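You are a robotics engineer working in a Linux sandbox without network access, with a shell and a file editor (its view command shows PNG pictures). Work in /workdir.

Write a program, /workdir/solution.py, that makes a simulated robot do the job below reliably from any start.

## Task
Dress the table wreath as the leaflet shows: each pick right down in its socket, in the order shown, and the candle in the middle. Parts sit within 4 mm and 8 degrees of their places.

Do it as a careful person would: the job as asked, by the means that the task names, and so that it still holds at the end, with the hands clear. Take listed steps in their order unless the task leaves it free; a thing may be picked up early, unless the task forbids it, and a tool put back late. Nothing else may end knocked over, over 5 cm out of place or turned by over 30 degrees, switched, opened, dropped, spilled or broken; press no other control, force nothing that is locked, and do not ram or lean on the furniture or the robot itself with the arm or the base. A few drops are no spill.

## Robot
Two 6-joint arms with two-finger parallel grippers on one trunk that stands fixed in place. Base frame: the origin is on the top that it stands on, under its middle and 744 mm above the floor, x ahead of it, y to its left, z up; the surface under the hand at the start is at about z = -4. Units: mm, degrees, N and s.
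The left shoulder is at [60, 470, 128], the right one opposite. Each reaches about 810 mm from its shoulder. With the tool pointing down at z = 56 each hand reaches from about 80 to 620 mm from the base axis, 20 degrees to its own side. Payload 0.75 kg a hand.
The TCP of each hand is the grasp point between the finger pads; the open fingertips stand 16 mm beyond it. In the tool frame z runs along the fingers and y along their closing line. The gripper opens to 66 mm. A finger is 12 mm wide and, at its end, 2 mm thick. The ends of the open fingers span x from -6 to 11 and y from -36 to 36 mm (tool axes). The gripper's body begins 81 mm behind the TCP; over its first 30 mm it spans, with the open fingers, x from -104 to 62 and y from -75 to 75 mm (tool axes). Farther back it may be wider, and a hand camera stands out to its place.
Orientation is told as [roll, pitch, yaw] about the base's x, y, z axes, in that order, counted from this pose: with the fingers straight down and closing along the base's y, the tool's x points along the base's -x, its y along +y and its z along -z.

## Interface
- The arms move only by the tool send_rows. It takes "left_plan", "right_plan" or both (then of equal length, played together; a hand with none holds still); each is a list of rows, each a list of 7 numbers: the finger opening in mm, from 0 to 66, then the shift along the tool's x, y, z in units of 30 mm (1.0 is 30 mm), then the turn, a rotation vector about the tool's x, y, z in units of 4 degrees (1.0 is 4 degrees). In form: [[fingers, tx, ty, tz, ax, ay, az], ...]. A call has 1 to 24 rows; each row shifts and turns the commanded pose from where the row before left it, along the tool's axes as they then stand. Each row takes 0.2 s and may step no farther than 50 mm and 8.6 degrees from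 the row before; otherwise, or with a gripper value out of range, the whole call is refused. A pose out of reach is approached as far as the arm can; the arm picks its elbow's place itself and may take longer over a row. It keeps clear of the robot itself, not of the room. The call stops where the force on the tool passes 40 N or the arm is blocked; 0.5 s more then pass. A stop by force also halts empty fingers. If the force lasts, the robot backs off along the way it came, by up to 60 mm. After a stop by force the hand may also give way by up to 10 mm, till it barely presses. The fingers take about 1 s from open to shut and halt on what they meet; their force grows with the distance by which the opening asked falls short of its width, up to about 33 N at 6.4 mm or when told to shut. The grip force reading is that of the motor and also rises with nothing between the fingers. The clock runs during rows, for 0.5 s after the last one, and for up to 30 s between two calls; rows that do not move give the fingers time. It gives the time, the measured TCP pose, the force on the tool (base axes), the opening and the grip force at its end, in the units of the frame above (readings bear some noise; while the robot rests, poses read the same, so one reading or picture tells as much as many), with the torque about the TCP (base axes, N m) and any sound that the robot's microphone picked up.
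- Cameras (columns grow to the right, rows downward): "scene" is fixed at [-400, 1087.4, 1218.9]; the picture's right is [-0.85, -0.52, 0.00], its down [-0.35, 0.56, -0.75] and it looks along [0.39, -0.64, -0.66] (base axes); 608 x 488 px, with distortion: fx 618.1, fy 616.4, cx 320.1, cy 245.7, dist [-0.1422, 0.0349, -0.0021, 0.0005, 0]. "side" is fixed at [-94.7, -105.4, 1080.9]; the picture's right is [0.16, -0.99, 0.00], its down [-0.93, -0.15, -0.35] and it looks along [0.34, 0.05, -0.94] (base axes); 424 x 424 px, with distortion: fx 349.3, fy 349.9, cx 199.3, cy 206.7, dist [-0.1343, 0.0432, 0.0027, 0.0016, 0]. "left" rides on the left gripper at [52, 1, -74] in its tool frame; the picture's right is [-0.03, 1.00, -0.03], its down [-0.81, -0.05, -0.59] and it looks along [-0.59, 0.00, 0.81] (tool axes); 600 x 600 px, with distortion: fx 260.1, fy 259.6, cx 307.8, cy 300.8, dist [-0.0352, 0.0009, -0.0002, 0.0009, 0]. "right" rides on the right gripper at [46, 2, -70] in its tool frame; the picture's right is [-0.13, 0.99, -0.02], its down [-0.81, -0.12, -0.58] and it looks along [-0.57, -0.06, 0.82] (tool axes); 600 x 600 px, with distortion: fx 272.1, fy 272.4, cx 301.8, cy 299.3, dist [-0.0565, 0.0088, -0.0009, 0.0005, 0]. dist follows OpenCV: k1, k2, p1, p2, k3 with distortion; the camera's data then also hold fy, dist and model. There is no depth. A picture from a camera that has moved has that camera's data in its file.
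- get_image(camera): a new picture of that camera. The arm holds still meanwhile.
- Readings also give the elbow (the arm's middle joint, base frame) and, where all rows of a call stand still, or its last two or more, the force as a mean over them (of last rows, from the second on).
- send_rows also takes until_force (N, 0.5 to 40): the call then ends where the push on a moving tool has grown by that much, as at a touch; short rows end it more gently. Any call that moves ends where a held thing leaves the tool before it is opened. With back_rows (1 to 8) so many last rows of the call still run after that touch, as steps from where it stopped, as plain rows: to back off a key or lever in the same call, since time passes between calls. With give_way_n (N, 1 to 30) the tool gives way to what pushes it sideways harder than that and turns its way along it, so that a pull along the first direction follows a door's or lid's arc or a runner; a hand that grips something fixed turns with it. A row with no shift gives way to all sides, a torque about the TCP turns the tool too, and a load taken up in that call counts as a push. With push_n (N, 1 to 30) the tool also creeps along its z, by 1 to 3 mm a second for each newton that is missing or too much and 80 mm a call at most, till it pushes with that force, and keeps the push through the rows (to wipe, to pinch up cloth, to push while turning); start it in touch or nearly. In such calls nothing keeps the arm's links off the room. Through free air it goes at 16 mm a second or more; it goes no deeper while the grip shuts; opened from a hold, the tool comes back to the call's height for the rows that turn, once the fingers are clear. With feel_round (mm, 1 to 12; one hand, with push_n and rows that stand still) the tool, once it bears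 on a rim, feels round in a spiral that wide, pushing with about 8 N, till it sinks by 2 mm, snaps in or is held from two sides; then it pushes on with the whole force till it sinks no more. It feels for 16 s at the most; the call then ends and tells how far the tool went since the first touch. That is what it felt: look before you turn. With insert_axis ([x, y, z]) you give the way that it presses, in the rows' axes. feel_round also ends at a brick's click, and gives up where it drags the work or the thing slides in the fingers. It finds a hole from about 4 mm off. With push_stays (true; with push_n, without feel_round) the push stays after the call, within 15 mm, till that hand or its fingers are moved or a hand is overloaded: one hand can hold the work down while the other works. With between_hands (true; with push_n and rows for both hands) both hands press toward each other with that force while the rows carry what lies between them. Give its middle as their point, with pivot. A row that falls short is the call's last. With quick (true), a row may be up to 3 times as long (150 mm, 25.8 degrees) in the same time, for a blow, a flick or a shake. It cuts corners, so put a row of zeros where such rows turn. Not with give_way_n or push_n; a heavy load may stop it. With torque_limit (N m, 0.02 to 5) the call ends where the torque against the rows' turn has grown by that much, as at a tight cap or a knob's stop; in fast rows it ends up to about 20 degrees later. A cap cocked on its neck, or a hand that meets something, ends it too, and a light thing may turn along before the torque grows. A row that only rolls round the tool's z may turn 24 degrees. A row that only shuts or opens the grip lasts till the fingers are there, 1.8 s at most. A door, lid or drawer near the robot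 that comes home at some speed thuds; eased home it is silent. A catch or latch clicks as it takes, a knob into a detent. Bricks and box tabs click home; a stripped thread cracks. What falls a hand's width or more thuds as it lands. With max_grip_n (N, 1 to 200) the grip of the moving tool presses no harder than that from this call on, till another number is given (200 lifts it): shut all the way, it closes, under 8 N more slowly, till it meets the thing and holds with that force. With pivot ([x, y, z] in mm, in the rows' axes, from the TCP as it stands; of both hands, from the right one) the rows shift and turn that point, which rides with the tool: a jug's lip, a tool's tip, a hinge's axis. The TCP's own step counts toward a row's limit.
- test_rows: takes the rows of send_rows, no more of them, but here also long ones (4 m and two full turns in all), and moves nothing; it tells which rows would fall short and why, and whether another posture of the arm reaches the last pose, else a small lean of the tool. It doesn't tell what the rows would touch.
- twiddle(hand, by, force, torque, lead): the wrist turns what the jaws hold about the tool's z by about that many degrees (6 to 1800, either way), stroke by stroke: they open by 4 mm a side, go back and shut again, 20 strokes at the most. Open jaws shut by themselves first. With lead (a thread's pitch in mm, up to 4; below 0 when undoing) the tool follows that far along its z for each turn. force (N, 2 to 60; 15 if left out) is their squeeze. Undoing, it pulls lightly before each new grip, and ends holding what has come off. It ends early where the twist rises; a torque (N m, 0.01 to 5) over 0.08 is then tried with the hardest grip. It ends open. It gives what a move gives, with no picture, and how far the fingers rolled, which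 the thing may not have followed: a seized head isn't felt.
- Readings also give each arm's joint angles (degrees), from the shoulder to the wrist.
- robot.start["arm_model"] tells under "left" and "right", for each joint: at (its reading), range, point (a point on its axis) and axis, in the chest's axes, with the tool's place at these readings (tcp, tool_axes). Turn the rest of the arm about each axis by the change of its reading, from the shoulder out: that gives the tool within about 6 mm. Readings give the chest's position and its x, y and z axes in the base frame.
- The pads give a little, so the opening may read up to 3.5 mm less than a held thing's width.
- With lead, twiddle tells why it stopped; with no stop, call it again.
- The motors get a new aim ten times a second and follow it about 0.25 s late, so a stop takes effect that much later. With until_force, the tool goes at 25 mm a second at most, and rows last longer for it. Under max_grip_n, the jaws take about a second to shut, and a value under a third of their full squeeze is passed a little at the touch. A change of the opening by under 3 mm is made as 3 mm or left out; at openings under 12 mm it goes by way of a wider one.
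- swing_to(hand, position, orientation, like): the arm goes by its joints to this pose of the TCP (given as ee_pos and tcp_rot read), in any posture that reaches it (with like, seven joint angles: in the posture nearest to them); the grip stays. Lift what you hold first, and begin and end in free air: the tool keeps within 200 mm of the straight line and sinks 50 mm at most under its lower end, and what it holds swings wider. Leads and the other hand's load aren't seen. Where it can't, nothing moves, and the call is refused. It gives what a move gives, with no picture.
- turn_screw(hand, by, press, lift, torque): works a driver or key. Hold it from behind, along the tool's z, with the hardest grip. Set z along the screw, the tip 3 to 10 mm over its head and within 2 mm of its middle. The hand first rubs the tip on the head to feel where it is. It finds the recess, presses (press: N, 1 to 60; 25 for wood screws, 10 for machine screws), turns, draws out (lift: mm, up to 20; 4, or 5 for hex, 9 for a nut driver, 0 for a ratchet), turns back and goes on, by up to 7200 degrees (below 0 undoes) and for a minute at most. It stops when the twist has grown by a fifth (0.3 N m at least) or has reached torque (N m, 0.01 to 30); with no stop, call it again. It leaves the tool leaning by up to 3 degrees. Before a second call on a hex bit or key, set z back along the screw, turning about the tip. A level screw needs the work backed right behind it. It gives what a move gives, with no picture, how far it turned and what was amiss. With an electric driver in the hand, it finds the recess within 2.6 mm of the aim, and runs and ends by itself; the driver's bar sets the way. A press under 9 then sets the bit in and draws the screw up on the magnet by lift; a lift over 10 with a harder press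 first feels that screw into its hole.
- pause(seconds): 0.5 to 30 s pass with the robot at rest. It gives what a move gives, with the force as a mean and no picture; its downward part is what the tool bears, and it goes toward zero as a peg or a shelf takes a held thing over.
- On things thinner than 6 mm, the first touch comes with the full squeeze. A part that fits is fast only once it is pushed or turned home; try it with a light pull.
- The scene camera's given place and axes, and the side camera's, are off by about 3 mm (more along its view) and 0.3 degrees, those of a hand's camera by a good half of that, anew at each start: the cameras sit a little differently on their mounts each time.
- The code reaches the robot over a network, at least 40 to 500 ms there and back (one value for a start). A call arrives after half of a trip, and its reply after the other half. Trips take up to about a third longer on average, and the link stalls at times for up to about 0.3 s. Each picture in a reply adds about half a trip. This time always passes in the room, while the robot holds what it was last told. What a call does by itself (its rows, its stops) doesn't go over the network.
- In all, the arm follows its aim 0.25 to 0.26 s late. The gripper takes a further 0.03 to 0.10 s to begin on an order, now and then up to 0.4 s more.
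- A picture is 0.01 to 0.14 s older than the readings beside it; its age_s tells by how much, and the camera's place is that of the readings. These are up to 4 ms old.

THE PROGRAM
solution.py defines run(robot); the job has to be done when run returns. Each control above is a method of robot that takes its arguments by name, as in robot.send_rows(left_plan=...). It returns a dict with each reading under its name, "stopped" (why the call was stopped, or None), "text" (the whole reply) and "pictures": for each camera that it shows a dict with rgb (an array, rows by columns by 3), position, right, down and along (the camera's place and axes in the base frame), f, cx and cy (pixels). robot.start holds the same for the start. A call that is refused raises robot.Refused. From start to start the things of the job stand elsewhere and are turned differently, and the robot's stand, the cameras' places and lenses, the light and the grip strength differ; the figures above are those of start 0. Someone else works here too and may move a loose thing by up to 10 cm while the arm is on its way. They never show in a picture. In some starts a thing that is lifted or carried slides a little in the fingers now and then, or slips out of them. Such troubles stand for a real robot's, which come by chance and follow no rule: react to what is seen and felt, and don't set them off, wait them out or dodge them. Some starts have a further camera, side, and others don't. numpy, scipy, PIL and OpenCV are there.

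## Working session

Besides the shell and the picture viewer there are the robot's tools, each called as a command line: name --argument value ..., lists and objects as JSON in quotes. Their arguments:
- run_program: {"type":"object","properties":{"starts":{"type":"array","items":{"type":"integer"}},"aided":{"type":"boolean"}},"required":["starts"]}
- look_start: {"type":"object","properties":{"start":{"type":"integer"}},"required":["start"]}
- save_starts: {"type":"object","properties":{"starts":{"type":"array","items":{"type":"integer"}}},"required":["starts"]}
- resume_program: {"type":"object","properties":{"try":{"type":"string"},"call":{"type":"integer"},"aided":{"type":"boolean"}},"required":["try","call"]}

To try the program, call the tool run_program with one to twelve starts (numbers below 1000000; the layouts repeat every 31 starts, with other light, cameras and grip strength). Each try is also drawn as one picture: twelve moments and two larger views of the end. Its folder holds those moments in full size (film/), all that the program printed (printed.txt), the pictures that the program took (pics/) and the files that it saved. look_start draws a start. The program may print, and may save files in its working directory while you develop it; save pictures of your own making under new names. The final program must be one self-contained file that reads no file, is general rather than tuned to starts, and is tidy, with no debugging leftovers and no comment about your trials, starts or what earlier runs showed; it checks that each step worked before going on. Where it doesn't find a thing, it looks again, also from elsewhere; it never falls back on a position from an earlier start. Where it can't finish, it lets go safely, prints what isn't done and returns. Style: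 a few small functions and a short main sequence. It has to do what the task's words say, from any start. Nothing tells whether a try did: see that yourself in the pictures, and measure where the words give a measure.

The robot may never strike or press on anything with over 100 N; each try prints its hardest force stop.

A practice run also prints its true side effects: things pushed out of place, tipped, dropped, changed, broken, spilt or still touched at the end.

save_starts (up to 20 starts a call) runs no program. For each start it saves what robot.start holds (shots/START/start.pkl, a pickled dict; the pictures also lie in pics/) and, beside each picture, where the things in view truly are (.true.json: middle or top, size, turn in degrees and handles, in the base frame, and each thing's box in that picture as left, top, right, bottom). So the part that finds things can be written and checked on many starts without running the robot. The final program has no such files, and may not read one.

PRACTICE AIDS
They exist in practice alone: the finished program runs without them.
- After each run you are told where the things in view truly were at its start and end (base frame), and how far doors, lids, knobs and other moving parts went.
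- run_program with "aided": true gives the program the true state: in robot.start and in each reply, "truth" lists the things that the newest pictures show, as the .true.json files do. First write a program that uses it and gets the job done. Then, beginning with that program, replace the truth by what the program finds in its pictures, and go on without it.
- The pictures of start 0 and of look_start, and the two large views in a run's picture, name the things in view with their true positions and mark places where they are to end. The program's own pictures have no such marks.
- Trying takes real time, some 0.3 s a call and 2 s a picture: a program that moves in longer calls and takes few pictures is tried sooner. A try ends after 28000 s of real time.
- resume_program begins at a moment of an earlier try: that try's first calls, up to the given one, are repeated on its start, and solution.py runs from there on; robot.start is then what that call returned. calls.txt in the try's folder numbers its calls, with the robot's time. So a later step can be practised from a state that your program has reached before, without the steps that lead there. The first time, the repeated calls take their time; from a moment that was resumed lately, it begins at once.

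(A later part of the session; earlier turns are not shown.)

run_program --starts '[207,209,212,214,215,216,241,236]'

```text
start 207: the program ran to its end; ended at 1144 s after 790 calls; force stops 0; side effects: none; picture: runs/025_start207/film.png
truly, at the start (base frame, mm): straw wreath middle [332.0, -11.0, 19.0], turned -99.0 degrees; pumpkin pick middle [192.0, -298.0, 28.0], turned -2.0 degrees; pine cone pick middle [297.0, -326.0, 38.0], turned -173.0 degrees; gourd pick middle [348.0, 195.0, 33.0], turned 178.0 degrees; heather pick middle [457.0, -229.0, 46.0], turned 30.0 degrees; pumpkin pick middle [271.0, 196.0, 32.0], turned 162.0 degrees; pine cone pick middle [454.0, -310.0, 40.0], turned -146.0 degrees; gourd pick middle [293.0, 355.0, 29.0], turned 35.0 degrees; heather pick middle [424.0, 196.0, 46.0], turned -171.0 degrees; pumpkin pick middle [349.0, 276.0, 32.0], turned -172.0 degrees; pine cone pick middle [517.0, 259.0, 11.0], turned -9.0 degrees; gourd pick middle [378.0, -310.0, 33.0], turned 125.0 degrees; heather pick middle [380.0, -231.0, 46.0], turned -10.0 degrees; pillar candle middle [104.0, -341.0, 35.0], turned 146.0 degrees; pick holder middle [348.0, 236.0, 8.0], turned -91.0 degrees; pick holder middle [378.0, -269.0, 8.0], turned -90.0 degrees
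truly, at the end (base frame, mm): straw wreath middle [332.0, -11.0, 19.0], turned -99.0 degrees; pumpkin pick middle [315.0, -121.0, 48.0], turned 45.0 degrees; pine cone pick middle [371.0, -114.0, 57.0], turned 101.0 degrees; gourd pick middle [349.0, 99.0, 50.0], turned 157.0 degrees; heather pick middle [441.0, -27.0, 63.0], turned 132.0 degrees; pumpkin pick middle [436.0, 30.0, 48.0], turned 66.0 degrees; pine cone pick middle [221.0, 6.0, 57.0], turned -148.0 degrees; gourd pick middle [227.0, -51.0, 50.0], turned 109.0 degrees; heather pick middle [290.0, 93.0, 63.0], turned -74.0 degrees; pumpkin pick middle [244.0, 59.0, 48.0], turned -175.0 degrees; pine cone pick middle [402.0, 76.0, 57.0], turned 60.0 degrees; gourd pick middle [419.0, -81.0, 50.0], turned 138.0 degrees; heather pick middle [262.0, -99.0, 63.0], turned 13.0 degrees; pillar candle middle [331.0, -11.0, 55.0], turned -118.0 degrees; pick holder middle [377.0, -270.0, 8.0], turned -90.0 degrees; pick holder middle [348.0, 236.0, 8.0], turned -91.0 degrees
Done: the wreath is dressed.

start 209: the program ran to its end; ended at 4738 s after 2328 calls; force stops 0; side effects: none; picture: runs/025_start209/film.png
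truly, at the start (base frame, mm): straw wreath middle [353.0, -5.0, 18.0], turned -95.0 degrees; pumpkin pick middle [67.0, 286.0, 26.0], turned -173.0 degrees; pine cone pick middle [239.0, -313.0, 38.0], turned -48.0 degrees; gourd pick middle [520.0, 255.0, 31.0], turned -48.0 degrees; heather pick middle [413.0, -200.0, 6.0], turned -3.0 degrees; pumpkin pick middle [442.0, 186.0, 29.0], turned 12.0 degrees; pine cone pick middle [162.0, -243.0, 38.0], turned -116.0 degrees; gourd pick middle [449.0, 262.0, 31.0], turned 34.0 degrees; heather pick middle [511.0, 177.0, 43.0], turned -176.0 degrees; pumpkin pick middle [383.0, -333.0, 26.0], turned -53.0 degrees; pine cone pick middle [169.0, -319.0, 38.0], turned 32.0 degrees; gourd pick middle [151.0, 134.0, 27.0], turned -63.0 degrees; heather pick middle [235.0, -235.0, 43.0], turned -5.0 degrees; pillar candle middle [192.0, -389.0, 32.0], turned 133.0 degrees; pick holder middle [236.0, -275.0, 7.0], turned -85.0 degrees; pick holder middle [446.0, 224.0, 7.0], turned -96.0 degrees
truly, at the end (base frame, mm): straw wreath middle [353.0, -5.0, 18.0], turned -95.0 degrees; pumpkin pick middle [268.0, 54.0, 45.0], turned -102.0 degrees; pine cone pick middle [250.0, 3.0, 53.0], turned -72.0 degrees; gourd pick middle [439.0, -65.0, 46.0], turned 11.0 degrees; heather pick middle [308.0, 89.0, 58.0], turned 118.0 degrees; pumpkin pick middle [447.0, 40.0, 45.0], turned -90.0 degrees; pine cone pick middle [412.0, 79.0, 53.0], turned -80.0 degrees; gourd pick middle [362.0, 98.0, 46.0], turned 17.0 degrees; heather pick middle [458.0, -15.0, 58.0], turned 163.0 degrees; pumpkin pick middle [344.0, -108.0, 45.0], turned -14.0 degrees; pine cone pick middle [398.0, -99.0, 53.0], turned 87.0 degrees; gourd pick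 middle [259.0, -50.0, 46.0], turned -10.0 degrees; heather pick middle [293.0, -90.0, 58.0], turned 10.0 degrees; pillar candle middle [352.0, -5.0, 51.0], turned -32.0 degrees; pick holder middle [235.0, -276.0, 7.0], turned -85.0 degrees; pick holder middle [445.0, 224.0, 7.0], turned -96.0 degrees
TROUBLE 280 the gourd is not where it was
TROUBLE 360 the gourd is not where it was
TROUBLE 440 the gourd is not where it was
TROUBLE 521 the gourd is not where it was
TROUBLE 669 the gourd is not where it was
TROUBLE 748 the gourd is not where it was
TROUBLE 915 the gourd is not where it was
TROUBLE 994 the gourd is not where it was
TROUBLE 1489 no loose gourd is seen
TROUBLE 1559 no loose gourd is seen
TROUBLE 1629 no loose gourd is seen
TROUBLE 1699 no loose gourd is seen
TROUBLE 1769 no loose gourd is seen
TROUBLE 1839 no loose gourd is seen
TROUBLE 1909 no loose gourd is seen
TROUBLE 1979 no loose gourd is seen
TROUBLE 2049 no loose gourd is seen
TROUBLE 2119 no loose gourd is seen
TROUBLE 2189 no loose gourd is seen
TROUBLE 2259 no loose gourd is seen
Not done: 1 x gourd.

start 212: the program ran to its end; ended at 1043 s after 824 calls; force stops 0; side effects: none; picture: runs/025_start212/film.png
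truly, at the start (base frame, mm): straw wreath middle [328.0, -96.0, 23.0], turned -101.0 degrees; pumpkin pick middle [202.0, -394.0, 31.0], turned 176.0 degrees; pine cone pick middle [425.0, -446.0, 43.0], turned 96.0 degrees; gourd pick middle [354.0, -432.0, 36.0], turned 166.0 degrees; heather pick middle [439.0, -368.0, 49.0], turned 19.0 degrees; pumpkin pick middle [359.0, 132.0, 35.0], turned -154.0 degrees; pine cone pick middle [371.0, 207.0, 43.0], turned -99.0 degrees; gourd pick middle [411.0, 323.0, 32.0], turned -86.0 degrees; heather pick middle [518.0, 187.0, 11.0], turned -6.0 degrees; pumpkin pick middle [287.0, 143.0, 35.0], turned 27.0 degrees; pine cone pick middle [551.0, 268.0, 15.0], turned -79.0 degrees; gourd pick middle [283.0, -419.0, 36.0], turned -19.0 degrees; heather pick middle [370.0, -355.0, 49.0], turned -21.0 degrees; pillar candle middle [91.0, -273.0, 38.0], turned 16.0 degrees; pick holder middle [361.0, -394.0, 12.0], turned -101.0 degrees; pick holder middle [365.0, 169.0, 12.0], turned -100.0 degrees
truly, at the end (base frame, mm): straw wreath middle [328.0, -96.0, 23.0], turned -101.0 degrees; pumpkin pick middle [308.0, -200.0, 50.0], turned -103.0 degrees; pine cone pick middle [363.0, -196.0, 58.0], turned 20.0 degrees; gourd pick middle [408.0, -165.0, 52.0], turned -163.0 degrees; heather pick middle [431.0, -114.0, 64.0], turned 164.0 degrees; pumpkin pick middle [247.0, -27.0, 50.0], turned 69.0 degrees; pine cone pick middle [397.0, -16.0, 58.0], turned -17.0 degrees; gourd pick middle [348.0, 8.0, 52.0], turned -140.0 degrees; heather pick middle [258.0, -175.0, 64.0], turned -58.0 degrees; pumpkin pick middle [428.0, -61.0, 50.0], turned 67.0 degrees; pine cone pick middle [224.0, -76.0, 58.0], turned -20.0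 degrees; gourd pick middle [228.0, -131.0, 52.0], turned -179.0 degrees; heather pick middle [292.0, 3.0, 64.0], turned 39.0 degrees; pillar candle middle [328.0, -97.0, 57.0], turned -169.0 degrees; pick holder middle [361.0, -394.0, 12.0], turned -101.0 degrees; pick holder middle [365.0, 169.0, 12.0], turned -100.0 degrees
Done: the wreath is dressed.

start 214: the program ran to its end; ended at 1163 s after 954 calls; force stops 0; side effects: none; picture: runs/025_start214/film.png
truly, at the start (base frame, mm): straw wreath middle [387.0, 83.0, 17.0], turned -85.0 degrees; pumpkin pick middle [137.0, 338.0, 24.0], turned -144.0 degrees; pine cone pick middle [317.0, -332.0, 36.0], turned -117.0 degrees; gourd pick middle [379.0, 268.0, 30.0], turned -80.0 degrees; heather pick middle [516.0, -134.0, 4.0], turned 18.0 degrees; pumpkin pick middle [445.0, 349.0, 28.0], turned -99.0 degrees; pine cone pick middle [374.0, 344.0, 36.0], turned 32.0 degrees; gourd pick middle [243.0, -247.0, 26.0], turned 84.0 degrees; heather pick middle [450.0, 276.0, 42.0], turned -166.0 degrees; pumpkin pick middle [527.0, -233.0, 24.0], turned 76.0 degrees; pine cone pick middle [372.0, -287.0, 36.0], turned 159.0 degrees; gourd pick middle [201.0, 263.0, 26.0], turned 72.0 degrees; heather pick middle [324.0, -231.0, 42.0], turned 29.0 degrees; pillar candle middle [181.0, -362.0, 31.0], turned -172.0 degrees; pick holder middle [376.0, 306.0, 6.0], turned -86.0 degrees; pick holder middle [348.0, -257.0, 6.0], turned -51.0 degrees
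truly, at the end (base frame, mm): straw wreath middle [387.0, 83.0, 17.0], turned -85.0 degrees; pumpkin pick middle [292.0, 127.0, 43.0], turned 10.0 degrees; pine cone pick middle [447.0, -2.0, 51.0], turned 156.0 degrees; gourd pick middle [377.0, 188.0, 45.0], turned -72.0 degrees; heather pick middle [326.0, 167.0, 57.0], turned 98.0 degrees; pumpkin pick middle [472.0, 144.0, 43.0], turned -71.0 degrees; pine cone pick middle [431.0, 178.0, 51.0], turned 126.0 degrees; gourd pick middle [302.0, 23.0, 45.0], turned -130.0 degrees; heather pick middle [490.0, 93.0, 57.0], turned -152.0 degrees; pumpkin pick middle [396.0, -21.0, 43.0], turned 8.0 degrees; pine cone pick middle [282.0, 73.0, 51.0], turned 110.0 degrees; gourd pick middle [482.0, 40.0, 45.0], turned -65.0 degrees; heather pick middle [345.0, -11.0, 57.0], turned -88.0 degrees; pillar candle middle [387.0, 83.0, 50.0], turned 68.0 degrees; pick holder middle [375.0, 306.0, 6.0], turned -85.0 degrees; pick holder middle [350.0, -256.0, 6.0], turned -53.0 degrees
Done: the wreath is dressed.

start 215: the program ran to its end; ended at 1253 s after 901 calls; force stops 0; side effects: none; picture: runs/025_start215/film.png
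truly, at the start (base frame, mm): straw wreath middle [300.0, -45.0, 22.0], turned -107.0 degrees; pumpkin pick middle [60.0, 201.0, 29.0], turned -41.0 degrees; pine cone pick middle [101.0, -302.0, 41.0], turned 70.0 degrees; gourd pick middle [169.0, -317.0, 34.0], turned -35.0 degrees; heather pick middle [445.0, -247.0, 9.0], turned -13.0 degrees; pumpkin pick middle [329.0, 201.0, 33.0], turned -45.0 degrees; pine cone pick middle [116.0, -228.0, 41.0], turned 167.0 degrees; gourd pick middle [350.0, 273.0, 34.0], turned -18.0 degrees; heather pick middle [485.0, 149.0, 9.0], turned 120.0 degrees; pumpkin pick middle [298.0, -339.0, 29.0], turned -124.0 degrees; pine cone pick middle [261.0, 221.0, 41.0], turned 41.0 degrees; gourd pick middle [418.0, 252.0, 34.0], turned 162.0 degrees; heather pick middle [184.0, -241.0, 47.0], turned -22.0 degrees; pillar candle middle [239.0, -444.0, 36.0], turned -175.0 degrees; pick holder middle [340.0, 237.0, 11.0], turned -107.0 degrees; pick holder middle [177.0, -280.0, 11.0], turned -102.0 degrees
truly, at the end (base frame, mm): straw wreath middle [300.0, -45.0, 22.0], turned -107.0 degrees; pumpkin pick middle [229.0, 30.0, 48.0], turned 10.0 degrees; pine cone pick middle [324.0, -146.0, 56.0], turned -128.0 degrees; gourd pick middle [371.0, -120.0, 50.0], turned -121.0 degrees; heather pick middle [399.0, -76.0, 62.0], turned 178.0 degrees; pumpkin pick middle [401.0, -21.0, 48.0], turned 10.0 degrees; pine cone pick middle [375.0, 26.0, 56.0], turned -54.0 degrees; gourd pick middle [329.0, 54.0, 50.0], turned 97.0 degrees; heather pick middle [226.0, -116.0, 62.0], turned -62.0 degrees; pumpkin pick middle [270.0, -144.0, 48.0], turned -107.0 degrees; pine cone pick middle [201.0, -16.0, 56.0], turned -98.0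 degrees; gourd pick middle [200.0, -69.0, 50.0], turned -151.0 degrees; heather pick middle [276.0, 56.0, 62.0], turned -167.0 degrees; pillar candle middle [299.0, -45.0, 55.0], turned 72.0 degrees; pick holder middle [176.0, -280.0, 11.0], turned -103.0 degrees; pick holder middle [340.0, 236.0, 11.0], turned -107.0 degrees
Done: the wreath is dressed.

start 216: the program ran to its end; ended at 1313 s after 870 calls; force stops 0; side effects: none; picture: runs/025_start216/film.png
truly, at the start (base frame, mm): straw wreath middle [271.0, -55.0, 23.0], turned -108.0 degrees; pumpkin pick middle [191.0, -500.0, 31.0], turned -164.0 degrees; pine cone pick middle [88.0, -271.0, 15.0], turned -129.0 degrees; gourd pick middle [337.0, -367.0, 36.0], turned 10.0 degrees; heather pick middle [357.0, -292.0, 48.0], turned 32.0 degrees; pumpkin pick middle [343.0, 259.0, 35.0], turned 15.0 degrees; pine cone pick middle [187.0, 220.0, 43.0], turned -8.0 degrees; gourd pick middle [78.0, -91.0, 32.0], turned -14.0 degrees; heather pick middle [397.0, 148.0, 11.0], turned 163.0 degrees; pumpkin pick middle [255.0, 203.0, 35.0], turned 165.0 degrees; pine cone pick middle [274.0, 276.0, 43.0], turned -86.0 degrees; gourd pick middle [268.0, -350.0, 36.0], turned -71.0 degrees; heather pick middle [289.0, -275.0, 48.0], turned -24.0 degrees; pillar candle middle [379.0, 370.0, 38.0], turned -110.0 degrees; leaflet middle [590.0, -14.0, 133.0], turned -106.0 degrees; pick holder middle [265.0, 240.0, 12.0], turned -104.0 degrees
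truly, at the end (base frame, mm): straw wreath middle [271.0, -55.0, 23.0], turned -108.0 degrees; pumpkin pick middle [238.0, -153.0, 50.0], turned 26.0 degrees; pine cone pick middle [292.0, -157.0, 58.0], turned 72.0 degrees; gourd pick middle [169.0, -76.0, 51.0], turned -4.0 degrees; heather pick middle [249.0, 48.0, 64.0], turned -57.0 degrees; pumpkin pick middle [373.0, -34.0, 50.0], turned 85.0 degrees; pine cone pick middle [348.0, 14.0, 58.0], turned -75.0 degrees; gourd pick middle [304.0, 45.0, 51.0], turned 113.0 degrees; heather pick middle [193.0, -123.0, 64.0], turned -52.0 degrees; pumpkin pick middle [202.0, 23.0, 50.0], turned -142.0 degrees; pine cone pick middle [172.0, -21.0, 58.0], turned -77.0 degrees; gourd pick middle [341.0, -133.0, 51.0], turned -177.0 degrees; heather pick middle [372.0, -87.0, 64.0], turned -33.0 degrees; pillar candle middle [271.0, -54.0, 56.0], turned -125.0 degrees; pick holder middle [277.0, -313.0, 12.0], turned -104.0 degrees; pick holder middle [265.0, 240.0, 12.0], turned -104.0 degrees
Done: the wreath is dressed.

start 241: the program ran to its end; ended at 1252 s after 882 calls; force stops 0; side effects: none; picture: runs/025_start241/film.png
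truly, at the start (base frame, mm): straw wreath middle [312.0, 113.0, 22.0], turned -64.0 degrees; pumpkin pick middle [52.0, 330.0, 30.0], turned -145.0 degrees; pine cone pick middle [147.0, -278.0, 13.0], turned 132.0 degrees; gourd pick middle [426.0, -207.0, 36.0], turned -170.0 degrees; heather pick middle [441.0, -93.0, 49.0], turned 65.0 degrees; pumpkin pick middle [490.0, -163.0, 34.0], turned -32.0 degrees; pine cone pick middle [292.0, 445.0, 43.0], turned 7.0 degrees; gourd pick middle [51.0, 174.0, 32.0], turned -22.0 degrees; heather pick middle [381.0, 373.0, 49.0], turned -161.0 degrees; pumpkin pick middle [304.0, 363.0, 34.0], turned 65.0 degrees; pine cone pick middle [368.0, 457.0, 43.0], turned -128.0 degrees; gourd pick middle [298.0, -345.0, 32.0], turned 135.0 degrees; heather pick middle [378.0, -136.0, 49.0], turned 25.0 degrees; pillar candle middle [231.0, -116.0, 37.0], turned 52.0 degrees; pick holder middle [402.0, -173.0, 10.0], turned -55.0 degrees; pick holder middle [298.0, 404.0, 10.0], turned -81.0 degrees
truly, at the end (base frame, mm): straw wreath middle [312.0, 113.0, 22.0], turned -64.0 degrees; pumpkin pick middle [376.0, 207.0, 51.0], turned 124.0 degrees; pine cone pick middle [210.0, 63.0, 59.0], turned -164.0 degrees; gourd pick middle [427.0, 105.0, 52.0], turned 149.0 degrees; heather pick middle [305.0, 0.0, 66.0], turned 66.0 degrees; pumpkin pick middle [363.0, 10.0, 51.0], turned -145.0 degrees; pine cone pick middle [321.0, 225.0, 59.0], turned 120.0 degrees; gourd pick middle [262.0, 215.0, 52.0], turned -169.0 degrees; heather pick middle [417.0, 162.0, 66.0], turned 71.0 degrees; pumpkin pick middle [199.0, 120.0, 51.0], turned -109.0 degrees; pine cone pick middle [407.0, 50.0, 59.0], turned -141.0 degrees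; gourd pick middle [248.0, 19.0, 52.0], turned 135.0 degrees; heather pick middle [218.0, 178.0, 66.0], turned 125.0 degrees; pillar candle middle [313.0, 114.0, 58.0], turned 45.0 degrees; pick holder middle [298.0, 404.0, 10.0], turned -81.0 degrees; oak stave middle [321.0, -798.0, 41.0], turned -82.0 degrees
TROUBLE 678 the heather sits badly in the hand
Done: the wreath is dressed.

start 236: the program ran to its end; ended at 1710 s after 1191 calls; force stops 0; side effects: none; picture: runs/025_start236/film.png
truly, at the start (base frame, mm): straw wreath middle [301.0, -8.0, 24.0], turned -64.0 degrees; pumpkin pick middle [305.0, -410.0, 32.0], turned 168.0 degrees; pine cone pick middle [133.0, -253.0, 16.0], turned -98.0 degrees; gourd pick middle [420.0, -316.0, 38.0], turned 70.0 degrees; heather pick middle [548.0, -205.0, 11.0], turned -116.0 degrees; pumpkin pick middle [279.0, 313.0, 36.0], turned -71.0 degrees; pine cone pick middle [287.0, 235.0, 44.0], turned -102.0 degrees; gourd pick middle [327.0, -261.0, 38.0], turned 157.0 degrees; heather pick middle [416.0, 255.0, 11.0], turned -5.0 degrees; pumpkin pick middle [514.0, -356.0, 32.0], turned -71.0 degrees; pine cone pick middle [456.0, 314.0, 16.0], turned -172.0 degrees; gourd pick middle [140.0, 256.0, 34.0], turned 46.0 degrees; heather pick middle [395.0, -238.0, 50.0], turned 6.0 degrees; pillar candle middle [42.0, 333.0, 39.0], turned 35.0 degrees; pick holder middle [409.0, -278.0, 13.0], turned -74.0 degrees; pick holder middle [283.0, 274.0, 13.0], turned -84.0 degrees
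truly, at the end (base frame, mm): straw wreath middle [301.0, -8.0, 24.0], turned -64.0 degrees; pumpkin pick middle [194.0, 0.0, 52.0], turned 5.0 degrees; pine cone pick middle [204.0, -55.0, 60.0], turned -154.0 degrees; gourd pick middle [240.0, -98.0, 53.0], turned 105.0 degrees; heather pick middle [292.0, -117.0, 66.0], turned -93.0 degrees; pumpkin pick middle [362.0, 81.0, 52.0], turned 41.0 degrees; pine cone pick middle [310.0, 99.0, 60.0], turned -131.0 degrees; gourd pick middle [410.0, -17.0, 53.0], turned -75.0 degrees; heather pick middle [400.0, 38.0, 66.0], turned -20.0 degrees; pumpkin pick middle [349.0, -106.0, 52.0], turned -23.0 degrees; pine cone pick middle [392.0, -69.0, 60.0], turned -23.0 degrees; gourd pick middle [255.0, 90.0, 53.0], turned 65.0 degrees; heather pick middle [210.0, 52.0, 66.0], turned 155.0 degrees; pillar candle middle [302.0, -8.0, 59.0], turned -162.0 degrees; pick holder middle [282.0, 283.0, 13.0], turned -80.0 degrees; pick holder middle [408.0, -278.0, 13.0], turned -74.0 degrees
TROUBLE 348 the gourd is not where it was
TROUBLE 835 there is no way to take a heather to its place
TROUBLE 909 there is no way to take a heather to its place
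TROUBLE 979 there is no way to take a heather to its place
Done: the wreath is dressed.
```

```bash
cd /workdir && ls runs | tail -12 && cat runs/025_start209/out.txt | head -150
```

```text
023_start202
023_start205
023_start210
024_start16
025_start207
025_start209
025_start212
025_start214
025_start215
025_start216
025_start236
025_start241
grain -97.86572
  found pumpkin [([387.0, -329.0, 35.0], 4, 0.91), ([439.0, 190.0, 40.0], 4, 0.87), ([64.0, 286.0, 38.0], 4, 0.79)]
  found candle [([196.0, -388.0, 31.0], 0, 0.81)]
  found gourd [([447.0, 266.0, 38.0], 4, 0.43), ([517.0, 259.0, 39.0], 1, 0.41), ([150.0, 135.0, 38.0], 0, 0.38), ([546.0, 249.0, 6.0], 107, 0.29)]
  found pine cone [([243.0, -311.0, 52.0], 4, 0.77), ([165.0, -243.0, 52.0], 6, 0.69), ([172.0, -318.0, 51.0], 6, 0.69)]
  found heather [([412.0, -223.0, 11.0], 79, 0.73), ([239.0, -233.0, 69.0], 4, 0.68), ([507.0, 182.0, 70.0], 1, 0.65)]
  costs [[1.5, 2.0, 1.5], [3.5, 3.0, 3.0], [2.4, 1.9, 1.9]]
MOVE pumpkin right -> 0 lean 33 cost 1 call 75
    close [-0.1  0.2  0.7] [-0.  0.  1.] 0.78 
      step [-0.4  0.2  0.1] 
      step [-0.4  0.6 -0.5] 
      step [ 0.1 -0.3  0.1] 
      step [-0.2 -0.4 -0.2] 
    at [-1.2  0.2  0.9] 0.82
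      step [-0.4 -0.7 -0.5] 
    gripped 40.40711064787064
      held [0.2 0.6 0.2] [22.2 -0.8 36.6] moved [-0.9 -0.8  1.3] 0.78  pic25
      step [ 0.4 -0.5 -1.2] 
      step [ 0.   0.2 -0.7] 
      step [-0.1  0.3  0.1] 
      follow [ 0  1  3  4 11] [0.7 0.4 0. ] 0.03 [0.6 1.4 1.2 0.9 0.2]
      held [0.3 0.6 0.4] [22.3 -1.7 36.8] moved [ 0.2 -0.9  0.2] 0.57  pic26
      step [-0.9 -0.5  0.1] 
      step [ 0.4  0.6 -0. ] 
      step [0.6 0.1 0.3] 
      step [-0.6  0.3 -0.7] 
      step [-0.7  0.  -0.3] 
      step [ 0.7 -0.2  0.5] 
      step [-0.5 -1.  -1.5] [-0.8 -1.9  1.1]
      step [ 0.2 -1.1  0.3] [-0.8 -0.6  3.4]
      step [ 0.9 -0.   1.8] [1.9 0.6 3.5]
      step [ 0.3 -0.5  1.2] [1.1 1.4 3. ]
      step [ 0.5 -0.2  1. ] [ 1.1 -0.4  3.4]
      step [0.4 0.1 1.2] [1.7 0.5 3.7]
      step [ 0.2 -0.3  0.5] [1.4 0.9 3.4]
      step [ 0.3 -0.2  0.3] [1.3 1.1 3.3]
      held [0.6 0.9 0.1] [21.8 -0.7 37. ] moved [-0.4  0.1  0.4] 0.71  pic27
    left [-1.4  1.6 -1.3] [0. 0. 1.] 0.82 
  costs [[3.0, 3.0], [1.9, 1.9]]
MOVE pumpkin left -> 8 lean 33 cost 2 call 118
    close [ 0.4 -0.1  0.3] [ 0. -0.  1.] 0.82 
      step [ 0.9 -0.8  1. ] 
      step [ 0.5 -0.3  0. ] 
      step [ 0.1 -0.4  0. ] 
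      step [ 0.1 -0.2 -0. ] 
    at [-1.  -0.1  1.2] 0.79
      step [-0.2  0.7 -0.6] 
    gripped 41.147555083826376
      held [0.8 0.6 0.7] [23. -0. 37.] moved [-1.3  0.2  1.8] 0.75  pic32
      step [-0.3 -0.1 -0.4] 
      step [ 0.3  0.4 -0.4] 
      step [ 0.3  0.2 -0.5] 
      follow [ 8  9 11] [-0.6 -0.4  0. ] -0.16 [0.1 0.6 1.3]
      held [0.9 0.6 0.9] [23.1 -0.1 37.2] moved [ 0.1 -0.1  0.2] 0.65  pic33
      step [-0.2  0.1 -0.5] 
      step [-0.1 -0.4  0.5] 
      step [0.5 0.  0.7] 
      step [ 0.3  0.  -0.2] 
      step [-0.1 -0.6  0.2] [ 0.6 -0.8  3.1]
      step [-0.6 -0.3  0.2] [ 0.8 -1.8  2.6]
      step [-1.  -1.2  1. ] [-0.6 -2.1  3.3]
      step [-1.2 -0.6  0.2] [ 0.3 -1.8  3.9]
      step [-0.9 -1.   0.1] [ 0.7 -2.2  3.5]
      step [-0.8 -0.7 -0.2] [ 0.  -1.9  3.3]
      step [-0.4 -1.1  0.9] [ 0.4 -1.6  3.4]
      step [-0.5 -1.2 -0. ] [ 1.4 -0.4  2.4]
      held [0.9 0.6 1. ] [22.7 -0.7 37.6] moved [-0.2 -0.7  0.5] 0.67  pic34
    left [ 0.   0.2 -0.7] [ 0. -0.  1.] 0.78 
  costs [[3.0]]
MOVE pumpkin left -> 4 lean 33 cost 3 call 161
    close [ 0.7  0.1 -1.4] [0. 0. 1.] 0.79 
      step [-0.9 -0.3 -0.1] 
      step [-0.4  0.  -1. ] 
      step [-0.4  0.4 -0.1] 
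      step [ 0.2  0.3 -0.1] 
    at [ 0.6  0.5 -0.4] 0.83
      step [ 0.4 -0.9  0.5] 
    gripped 41.147555083826376
      held [0.5 0.7 1.6] [19.9 -0.7 39.4] moved [-3.5 -0.9  3.6] 0.81  pic39
      step [ 0.1  0.4 -1.9] 
      step [ 0.5 -0.3  1.1] 
      step [-0.1 -0.  -0.8] 
      follow [ 4 11] [-0.1  1.1  0. ] 0.24 [0.  2.1]
      held [0.7 0.7 1.5] [20.2 -1.2 39.3] moved [ 0.2 -0.5 -0.1] 0.57  pic40
      step [-0.2 -0.1 -0.1] 
      step [ 0.4 -0.   0.1] 
      step [-0.5  0.8 -1. ] 
      step [-0.5 -0.1  0.6] 
      step [-0.6  0.1  0.3] 
      step [ 1.2 -0.2  0.5] 
      step [ 0.2  0.8 -1. ] [ 4.2 -2.8  2.3]
      step [-0.4 -0.1 -0.4] [ 4.  -2.8  4.4]
      step [ 0.3 -2.7  1.7] [ 3.5 -4.8  7.3]
      step [ 0.6 -3.9  4.2] [ 3.5 -5.8  7.7]
      step [ 0.   0.3 -0.5] [-8.   7.7 -0.4]
      RETRY 4.3 view [0.08, -0.62, -0.78] pic41
      held [-0.1  0.7  0.9] [22.8 -1.5 36.7] moved [ 2.9 -0.8 -2.7] 0.72  pic42
      step [-0.7  0.4 -1.4] 
      step [ 0.3 -0.3  0.1] 
      step [0.5 0.5 0.2] 
      follow [ 3  4  5 10] [ 0.5 -0.2  0. ] -0.08 [1.1 0.6 0.4 3.4]
      held [0.1 0.7 0.6] [23.4 -1.6 36.1] moved [ 0.6 -0.1 -0.6] 0.53  pic43
      step [ 0.2 -0.4  0.5] 
      step [-0.1 -0.1 -0.2] 
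      step [-0.2  0.2  0.2] 
      step [ 0.2  0.2 -0.6] 
      step [-0.2  0.4 -0.3] [ 2.2 -0.5  3.3]
      step [-0.5 -0.5 -0.4] [ 1.6 -0.7  2.5]
      step [-0.2 -0.6 -0. ] [ 2.  -1.9  1.9]
      step [0.2 0.2 0.1] [ 1.4 -1.8  3.4]
      step [ 0.1 -0.1  0.5] [ 2.3 -1.4  3. ]
      step [-0.3 -0.2 -0.2] [ 0.3 -1.   2.3]
      step [ 0.3  0.2 -0.2] [ 0.6 -0.1  2.8]
      step [ 0.1 -0.   0.3] [ 2.2 -2.   3.3]
      held [-0.   0.6  0.7] [22.8 -2.1 36.5] moved [-0.  -0.6 -0.2] 0.62  pic44
    left [ 0.5  0.7 -1.6] [ 0.  -0.1  1. ] 0.73 
  costs [[6.6]]
MOVE candle right -> 12 lean 33 cost 7 call 226
    close [ 0.1  0.1 -0.2] [0. 0. 1.] 0.86 
      step [0.9 0.  0.8] 
      step [0.4 0.1 0.4] 
      step [ 0.  -0.1  0.3] 
      step [ 0.   0.4 -0.5] 
    at [-0.7  0.2 -0.4] 0.88
      step [ 0.   0.1 -0.3] 
    gripped 43.0515550619983
      held [11.5  0.2 17.2] [32.4 -0.3 48.7] moved [0.3 0.1 0.1] 0.83  pic49
      step [-0.1 -0.8 -3.3] 
      step [-0.7  0.1 -0.9] 
      step [-1.1 -0.  -0.5] 
      follow [1 5 6] [-0.3  0.1  0. ] -0.06 [0.2 0.4 0.1]
      held [11.5  0.1 17.2] [32.5 -0.2 48.7] moved [0.1 0.2 0. ] 0.68  pic50
      step [ 0.4 -0.1 -0.5] 
      step [ 0.  -1.  -0.4] 
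      step [-0.3  0.2 -0.3] 
      step [0.9 0.4 0.6] 
      step [-0.5  0.1 -0. ] 
      step [0.2 0.  0.4] [0.9 2.5 2.4]
      step [ 0.   0.2 -0.1] [0.3 0.8 2.1]
      step [ 0.2  0.2 -0.3] [-0.3  0.5  2.4]
      step [ 0.  -0.1  0.8] [1.1 1.7 2.2]
      step [ 0.1 -0.3  0.4] [1.4 0.9 2.9]
      step [-0.2 -0.   0.2] [ 1.  -0.5  2.7]
      step [0.1 0.  0.4] [0.4 2.6 2.3]
      step [0.3 0.2 0. ] [0.  0.8 1.9]
      held [12.1  0.2 16.7] [33.4 -0.2 47.9] moved [ 0.9  0.1 -0.7] 0.62  pic51
    left [-1.1  0.3 -0.6] [0. 0. 1.] 0.73 
  costs [[4.7, 4.2, 4.2], [4.2, 3.4, 3.5], [1.5, 1.4, 1.5]]
MOVE gourd right -> 2 lean 33 cost 1 call 272
      route 7 2.0 6.5
```

```bash
cd /workdir && wc -l dev/src/* && cat dev/src/10_geometry* dev/src/20_arm* dev/src/30_view*
```

```text
   95 dev/src/10_geometry.py
  188 dev/src/20_arm.py
   86 dev/src/30_view.py
  142 dev/src/40_wreath.py
  152 dev/src/50_parts.py
  153 dev/src/60_scene.py
  175 dev/src/70_plan.py
  172 dev/src/80_skills.py
   54 dev/src/90_main.py
 1217 total
"""Dress the table wreath as its leaflet shows.

Both arms are first calibrated on the wreath's sockets while they survey the table. Each part is then
found, gripped with the hand leaning so that its camera sees the peg, measured in the hand, set into its
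socket with light touches, and checked. Lengths are in mm, angles in degrees, poses are 4 x 4 matrices.
"""
from collections import namedtuple
from contextlib import suppress

import cv2
import numpy as np
from scipy.ndimage import gaussian_filter
from scipy.optimize import least_squares, linear_sum_assignment
from scipy.spatial import cKDTree
from scipy.spatial.transform import Rotation

UP = np.array([0.0, 0.0, 1.0])
RANDOM = np.random.default_rng(0)


class Trouble(Exception):
    """A step did not work."""


# ---------------------------------------------------------------- geometry

def unit(v):
    return v / (np.linalg.norm(v, axis=-1, keepdims=True) + 1e-12)


def length(v):
    return np.linalg.norm(v, axis=-1)


def angle_between(a, b):
    return np.degrees(np.arccos(np.clip((unit(a) * unit(b)).sum(-1), -1, 1)))


def bearing(v):
    return np.degrees(np.arctan2(v[..., 1], v[..., 0]))


def level(angle):
    """Level unit vectors with these bearings."""
    a = np.radians(angle)
    return np.stack([np.cos(a), np.sin(a), 0 * a], -1)


def grid(*values):
    """All combinations of the values, one to a row."""
    return np.stack(np.meshgrid(*values, indexing="ij"), -1).reshape(-1, len(values)).astype(float)


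def patch(middle, reach, step=1.0):
    """A level square of points (rows x columns x 3) round a middle."""
    steps = np.arange(-reach, reach + step / 2, step)
    return middle + grid(steps, steps, [0]).reshape(len(steps), -1, 3)


def turn(axes, *angles):
    """Rotation matrices from Euler angles, which may be arrays."""
    angles = np.stack(np.broadcast_arrays(*angles), -1)
    flat = Rotation.from_euler(axes, angles.reshape(-1, len(axes)), degrees=True)
    return flat.as_matrix().reshape(*angles.shape[:-1], 3, 3)


def pose(axes, place):
    place = np.asarray(place, float)
    out = np.zeros(np.broadcast_shapes(axes.shape[:-2], place.shape[:-1]) + (4, 4))
    out[..., :3, :3], out[..., :3, 3], out[..., 3, 3] = axes, place, 1
    return out


def shifted(frame, by):
    return pose(frame[..., :3, :3], frame[..., :3, 3] + by)


def carry(frame, points):
    """Points (n x 3) given in a frame, or in each of many frames, in the frame's parent."""
    return points @ np.swapaxes(frame[..., :3, :3], -1, -2) + frame[..., None, :3, 3]


def leaning(place, heading, lean):
    """Tool poses that point down and lean toward a heading, with the hand's camera on the low side."""
    return pose(turn("ZY", heading, 180 - np.asarray(lean, float)), place)


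def pointing(axis):
    """Rotation matrices whose z runs along these axes, and whose y is level."""
    return turn("ZY", bearing(axis), angle_between(axis, UP))


def lathe(profile, count=24):
    """Points on a body that is round about z, from pairs of height and radius."""
    return np.concatenate([z * UP + r * level(np.arange(count) * 360 / count) for z, r in profile])
# ---------------------------------------------------------------- arms

UPPER_ARM, FOREARM, HAND, ELBOW_BEND = 305.85, 300.0, 199.7, 11.23
JOINT_RANGE = np.array([[-130, -70, 24, -120, 14, -166], [130, 66, 170, 120, 121, 166]])
REST = np.array([0.0, -35, 110, 0, 95, 0])
FINGERS_DOWN = np.diag([-1.0, 1, -1])
TCP = np.zeros(3)
OPEN, EMPTY = 62.0, 20.0  # openings: wide, and narrower than any part


def links(q):
    """Elbow, wrist and tool pose, from the shoulder, for joint angles (... x 6)."""
    waist, shoulder, bend, roll, pitch, spin = np.moveaxis(q, -1, 0)
    elbow = UPPER_ARM * turn("ZY", waist, shoulder + ELBOW_BEND)[..., 2]
    forearm = turn("ZY", waist, shoulder + bend)
    wrist = elbow + FOREARM * forearm[..., 2]
    tool = forearm @ turn("ZYZ", roll, pitch, spin)
    return elbow, wrist, pose(tool, wrist + HAND * tool[..., 2])


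def inverse(tool):
    """Joint angles, elbow up, for tool poses from the shoulder; too far a pose gives a straight elbow."""
    wrist = tool[..., :3, 3] - HAND * tool[..., :3, 2]
    reach, slope = length(wrist), angle_between(wrist, UP)
    upper, lower = (np.degrees(np.arccos(np.clip((a * a + reach ** 2 - b * b) / (2 * a * reach), -1, 1)))
                    for a, b in ((UPPER_ARM, FOREARM), (FOREARM, UPPER_ARM)))
    hand = np.swapaxes(turn("ZY", bearing(wrist), slope + lower), -1, -2) @ tool[..., :3, :3]
    return np.stack([bearing(wrist), slope - upper - ELBOW_BEND, upper + lower + ELBOW_BEND, bearing(hand[..., 2]),
                     angle_between(hand[..., 2], UP), bearing(hand[..., 2, :] * [-1, 1, 0])], -1)


def load(q):
    """The arm's own weight as each joint bears it, in rough units."""
    elbow, wrist, tool = links(q)
    fore, hand = wrist - elbow, tool[..., :3, 3] - wrist
    out, axes = level(q[..., 0]), turn("ZYZ", q[..., 0], q[..., 1] + q[..., 2], q[..., 3])
    moment = np.cross(UP, hand)
    return np.stack([0 * out, (elbow + 0.55 * fore + 0.15 * hand) * out, (fore + 0.27 * hand) * out,
                     moment * axes[..., 2], moment * axes[..., 1], 0 * out], -2).sum(-1) / 300


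def slack(q):
    """How far the joints are from the nearest end of their range."""
    return np.minimum(q - JOINT_RANGE[0], JOINT_RANGE[1] - q).min(-1)


def berth(q):
    """How much nearer to its own base the robot would let the hand come."""
    points = np.array([(x, side * y, z) for x, y, z in ((3, 30, -13), (73, 45, -130), (-11, 41, -80)) for side in (1, -1)])
    over_base = np.maximum(carry(links(q)[2], points) + 79 * UP, [-np.inf, -np.inf, 0])
    return (length(over_base) - np.repeat([133, 108, 148], 2)).min(-1)


def camera_pose(picture):
    axes = np.column_stack([picture["right"], picture["down"], picture["along"]])
    return pose(Rotation.from_matrix(axes).as_matrix(), picture["position"])


class Arm:
    """One arm. Joint angles are the motors' readings; poses are true ones, by the calibration in `error`."""
    ERROR_SIZES = np.array([2, 2, 2, 4, 3, 4] + [0.01, 0.5, 0.7, 0.3, 0.3, 0.01] + [4, 4, 2] + [1.5] * 3 + [0.2] * 3)

    def __init__(self, robot, name):
        self.robot, self.name, self.side = robot, name, 1 if name == "left" else -1
        self.signs = np.array([-self.side, 1, 1, -self.side, 1, -self.side])
        self.shoulder = np.add(robot.start["chest position"], robot.start["arm_model"][name]["point"][1])
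        self.error = np.zeros(21)  # joint offsets, sag, the shoulder's shift, the camera's shift and turn
        self.trail = np.zeros((2, 6))  # learnt lag of each joint, going back and going forward
        self.shunned = np.zeros((0, 6))  # postures in which something went wrong
        self.fingers, self.squeeze, self.cast, self.held = OPEN, 200, None, None
        self.mount = np.linalg.inv(self.read(robot.start)) @ camera_pose(robot.start["pictures"][name])
        self.command = self.q

    def read(self, reply):
        """Take in a reply's readings. Returns the tool's pose as it is read."""
        tool = pose(turn("xyz", *reply[self.name + "_tcp_rot"]) @ FINGERS_DOWN, reply[self.name + "_ee_pos"])
        angles = np.delete(reply[self.name + "_joint angles"], 2) * self.signs
        self.q = (inverse(shifted(tool, -self.shoulder)) + angles) / 2
        self.opening = reply[self.name + "_opening"]
        self.force = np.array(reply[self.name + "_contact_force"])  #D
        return tool

    def order(self, control, command, **arguments):
        """Call a control that moves the arm, leaving these joint angles commanded, and check how it went."""
        try:
            reply = control(**arguments)
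        except self.robot.Refused as refusal:
            raise Trouble(f"a move was refused ({refusal})")
        self.read(reply)
        if reply["stopped"] or "out of reach" in reply["text"]:
            self.command = self.q - self.lag(self.q, 0)
            raise Trouble(reply["stopped"] or "the arm fell short")
        self.command = command
        if self.held and self.opening < EMPTY:
            raise Trouble(f"the {self.held.kind.name} has left the hand")

    def true_links(self, q):
        elbow, wrist, tool = links(q + self.error[:6] + self.error[6:12] * load(q))
        shoulder = self.shoulder + self.error[12:15]
        return elbow + shoulder, wrist + shoulder, shifted(tool, shoulder)

    def tool(self, q=None):
        return self.true_links(self.q if q is None else q)[2]

    def eye(self):
        """The camera's pose in the tool frame."""
        return self.mount @ pose(turn("xyz", *self.error[18:]), self.error[15:18])

    def joints(self, tool):
        q = inverse(shifted(tool, -self.shoulder - self.error[12:15])) - self.error[:6]
        return q - self.error[6:12] * load(q)

    def lag(self, q, way):
        """How far the joints come to rest from their command, by weight and friction, when going this way."""
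        weight = load(q)
        friction = [0.17, 0.45, 0.1, 0.17, 0.28, 0.22] + [0, 0.55, 0.33, 0, 0, 0] * abs(weight)
        learnt = self.trail.mean(0) + way * (self.trail[1] - self.trail[0]) / 2
        return [0, 0.25, 0, 0, 0, 0] + [0, 0.8, 0.38, 0.3, 0.3, 0] * weight - way * friction + learnt

    def aim(self, command):
        """Command these joint angles outright, which is exact, whereas rows scatter and drift."""
        tool = shifted(links(command)[2], self.shoulder)
        angles = Rotation.from_matrix(tool[:3, :3] @ FINGERS_DOWN).as_euler("xyz", degrees=True)
        self.order(self.robot.swing_to, command, hand=self.name, position=tool[:3, 3].tolist(),
                   orientation=angles.tolist(), like=np.insert(command * self.signs, 2, 0).tolist())

    def play(self, commands):
        """Send one row for each set of joint angles."""
        for batch in np.array_split(commands, -(-len(commands) // 24)):
            tools = links(np.vstack([self.command, batch]))[2]
            steps = np.linalg.inv(tools[:-1]) @ tools[1:]
            turns = Rotation.from_matrix(steps[:, :3, :3]).as_rotvec(degrees=True)
            rows = np.column_stack([np.full(len(steps), self.fingers), steps[:, :3, 3] / 30, turns / 4])
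            self.order(self.robot.send_rows, batch[-1], max_grip_n=self.squeeze, **{self.name + "_plan": rows.tolist()})

    def sweep(self, *postures):
        """Go through these postures, joint by joint, and come to rest."""
        commands = [self.command]
        for q in postures:
            goal = q - self.lag(q, np.clip(q - commands[-1], -1, 1))
            fine = links(np.linspace(commands[-1], goal, 11))[2]
            steps = np.linalg.inv(fine[:-1]) @ fine[1:]
            spin = np.degrees(Rotation.from_matrix(steps[:, :3, :3]).magnitude())
            count = 2 + int(10 * max(length(steps[:, :3, 3]).max() / 35, spin.max() / 7.5))
            commands += list(np.linspace(commands[-1], goal, count + 1)[1:])
        self.play(commands[1:])
        self.aim(self.command)
        self.trail *= 0.7

    def glide(self, shift):
        """Shift the hand in a straight line."""
        shares = np.linspace(0, 1, 4 + int(length(shift) / 10))
        path = self.joints(shifted(self.tool(), shares[:, None] * shift))
        self.play(path - self.lag(path, np.clip(4 * np.gradient(path, shares, axis=0), -1, 1)))

    def step(self, point, goal, free=True):
        """Bring a point that rides with the hand to a goal close by. Returns how far off it ends.

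        The command is only shifted, since turns are carried out coarsely. A joint stays where it is until the
        command drags it along; in free air, the arm learns by how much each one lags."""
        tool, edges = links(self.command)[2], [self.lag(self.q, way) for way in (1, -1)]
        for _ in range(40):
            command = inverse(tool)
            q = np.clip(self.q, *(command + edges))
            tool = shifted(tool, 0.5 * (goal - carry(self.tool(q), point)[0]))
        before = self.q
        self.aim(command)
        GL.append((self.name, free, before, q, self.q, self.command, self.trail.copy()))  #D
        if free:
            way = np.sign(q + self.q - 2 * before)
            self.trail += np.clip(self.q - q, -0.5, 0.5) * (0.45 + np.outer([-0.2, 0.2], way))
        print("      step", carry(self.tool(), point)[0] - goal, "" if free else self.force)  #D
        return carry(self.tool(), point)[0] - goal

    def run_in(self, tool, point, offsets):
        """Step through these offsets from a pose, keeping a point that rides with the hand on its course."""
        q, end = self.joints(pose(tool[:3, :3], self.tool()[:3, 3])), self.joints(shifted(tool, offsets[-1]))
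        self.aim(q - self.lag(q, np.clip(4 * (end - q), -1, 1)))
        for goal in carry(tool, point) + offsets:
            self.step(point, goal)

    def grip(self, fingers, squeeze=200):
        if fingers != self.fingers:
            self.fingers, self.squeeze, self.held = fingers, squeeze, None
            self.play([self.command] * 3)

    def look(self):
        return View(self, self.robot.get_image(camera=self.name)["pictures"][self.name])


# ---------------------------------------------------------------- pictures

# Mean and spread of log(red / green), log(blue / green) and log(red), all taken against the table's colour.
TABLE, WOOD, STRAW, ORANGE, WHITE, BROWN, PURPLE, GREY, YELLOW = range(9)
COLOURS = np.float32([(0.0, 0.02, -0.1, 0.05, 0.06, 0.35), (0.25, 0.03, -0.03, 0.06, 0.06, 0.22),
                      (0.24, -0.13, 0.3, 0.07, 0.06, 0.28), (0.6, -0.9, 0.35, 0.13, 0.18, 0.35),
                      (0.115, 0.16, 0.4, 0.035, 0.045, 0.3), (0.3, 0.06, -0.95, 0.09, 0.08, 0.27),
                      (0.63, 0.56, -0.55, 0.15, 0.11, 0.4), (0.09, 0.23, -0.8, 0.05, 0.07, 0.4),
                      (0.22, -0.45, 0.45, 0.07, 0.18, 0.3)])
# Sections of a finger: tool z, thickness, least and greatest tool x.
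FINGER = np.array([(-75, 27, -33, 25), (-45, 27, -33, 25), (-20, 18, -22, 17), (0, 9, -13, 12), (16, 2, -6, 8)])


class View:
    """A picture from a hand's camera, with the joint readings at which it was taken."""

    def __init__(self, arm, picture):
        self.arm, self.rgb = arm, np.ascontiguousarray(picture["rgb"], np.uint8)
        self.q = inverse(shifted(camera_pose(picture) @ np.linalg.inv(arm.mount), -arm.shoulder))
        self.focal, self.centre = np.array([picture["f"], picture["fy"]]), np.array([picture["cx"], picture["cy"]])
        self.lens = np.array(picture["dist"], float)
        self.place()
        self.clear = np.ones(self.rgb.shape[:2], np.uint8)
        finger = np.array([(x, arm.opening / 2 + y, z) for z, thick, *xs in FINGER for x in xs for y in (0, thick + 2)])
        for side in (1, -1):
            pixels = self.project(carry(self.tool, finger * [1.1, side, 1.05]))[0]
            cv2.fillConvexPoly(self.clear, cv2.convexHull(np.int32(np.clip(pixels, -9999, 9999))), 0)

    def place(self):
        """Work out where the picture was taken from, by the arm's present calibration."""
        self.tool = self.arm.tool(self.q)
        camera = self.tool @ self.arm.eye()
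        self.axes, self.eye = camera[:3, :3], camera[:3, 3]

    def distort(self, xy):
        k1, k2, p1, p2, k3 = self.lens
        r2 = np.minimum((xy * xy).sum(-1, keepdims=True), 5)
        return xy * (1 + r2 * (k1 + r2 * (k2 + r2 * k3)) + 2 * xy @ [[p2], [p1]]) + r2 * [p2, p1]

    def project(self, points):
        """Pixels of points in the base frame, and the pixels that a millimetre spans there."""
        local = (points - self.eye) @ self.axes
        depth = np.maximum(local[..., 2:], 1)
        return self.distort(local[..., :2] / depth) * self.focal + self.centre, self.focal[0] / depth[..., 0]

    def sample(self, image, points):
        """What an image the size of this picture holds at a table (rows x columns x 3) of points."""
        return np.float32(cv2.remap(image, np.float32(self.project(points)[0]), None, cv2.INTER_LINEAR))

    def tint(self, points):
        """The picture's colours at a table of points, with shading counting less than hue."""
        rgb = self.sample(self.rgb, points)
        return rgb - 0.65 * rgb.mean(-1, keepdims=True)

    def classify(self, table):
        """Share each pixel out among the colours. The table, at this height, gives the camera's colour cast."""
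        logs = np.log(cv2.GaussianBlur(np.float32(self.rgb), (0, 0), 1.0) + 4)
        ground = patch(np.array([300, 0, table]), 500, 8)[28:88]
        seen = self.sample(logs, ground)[self.sample(self.clear, ground) > 0.999]
        green = seen @ [-0.5, 1, -0.5]
        if self.arm.cast is None:
            self.arm.cast = np.median(seen[green > 0.6 * np.percentile(green, 90)], axis=0)
        seen = seen[((seen - self.arm.cast) @ [[0.5, 1], [-1, -1], [0.5, 0]] < [0.05, 0.1]).all(-1)]
        logs -= np.median(np.vstack([seen, np.tile(self.arm.cast, (100, 1))]), axis=0)
        features = logs @ np.float32([[1, 0, 1], [-1, -1, 0], [0, 1, 0]])
        features[..., 1] = np.maximum(features[..., 1], -0.9)
        odds = np.dstack([(1 + np.square((features - mean) / spread).sum(-1) / 8) ** -5.5
                          for mean, spread in COLOURS.reshape(-1, 2, 3)])
        self.colour = np.uint8(255 * odds * (self.clear / (odds.sum(-1) + 1e-4))[..., None])
        return self


def contrast(a, b):
    """How clearly two tints differ, from 0 to 1."""
    return np.minimum(8 * length(a - b) / (length(a + b) + 20), 1)


def vote(views, points):
    """The share of each colour in what the views show at a table of points."""
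    total = 0
    for view in views:
        nearness = np.minimum(350 / length(points - view.eye), 1) ** 3
        total = total + view.sample(view.colour, points) * np.float32(nearness[..., None])
    return total / (total.sum(-1, keepdims=True) + 100)
```

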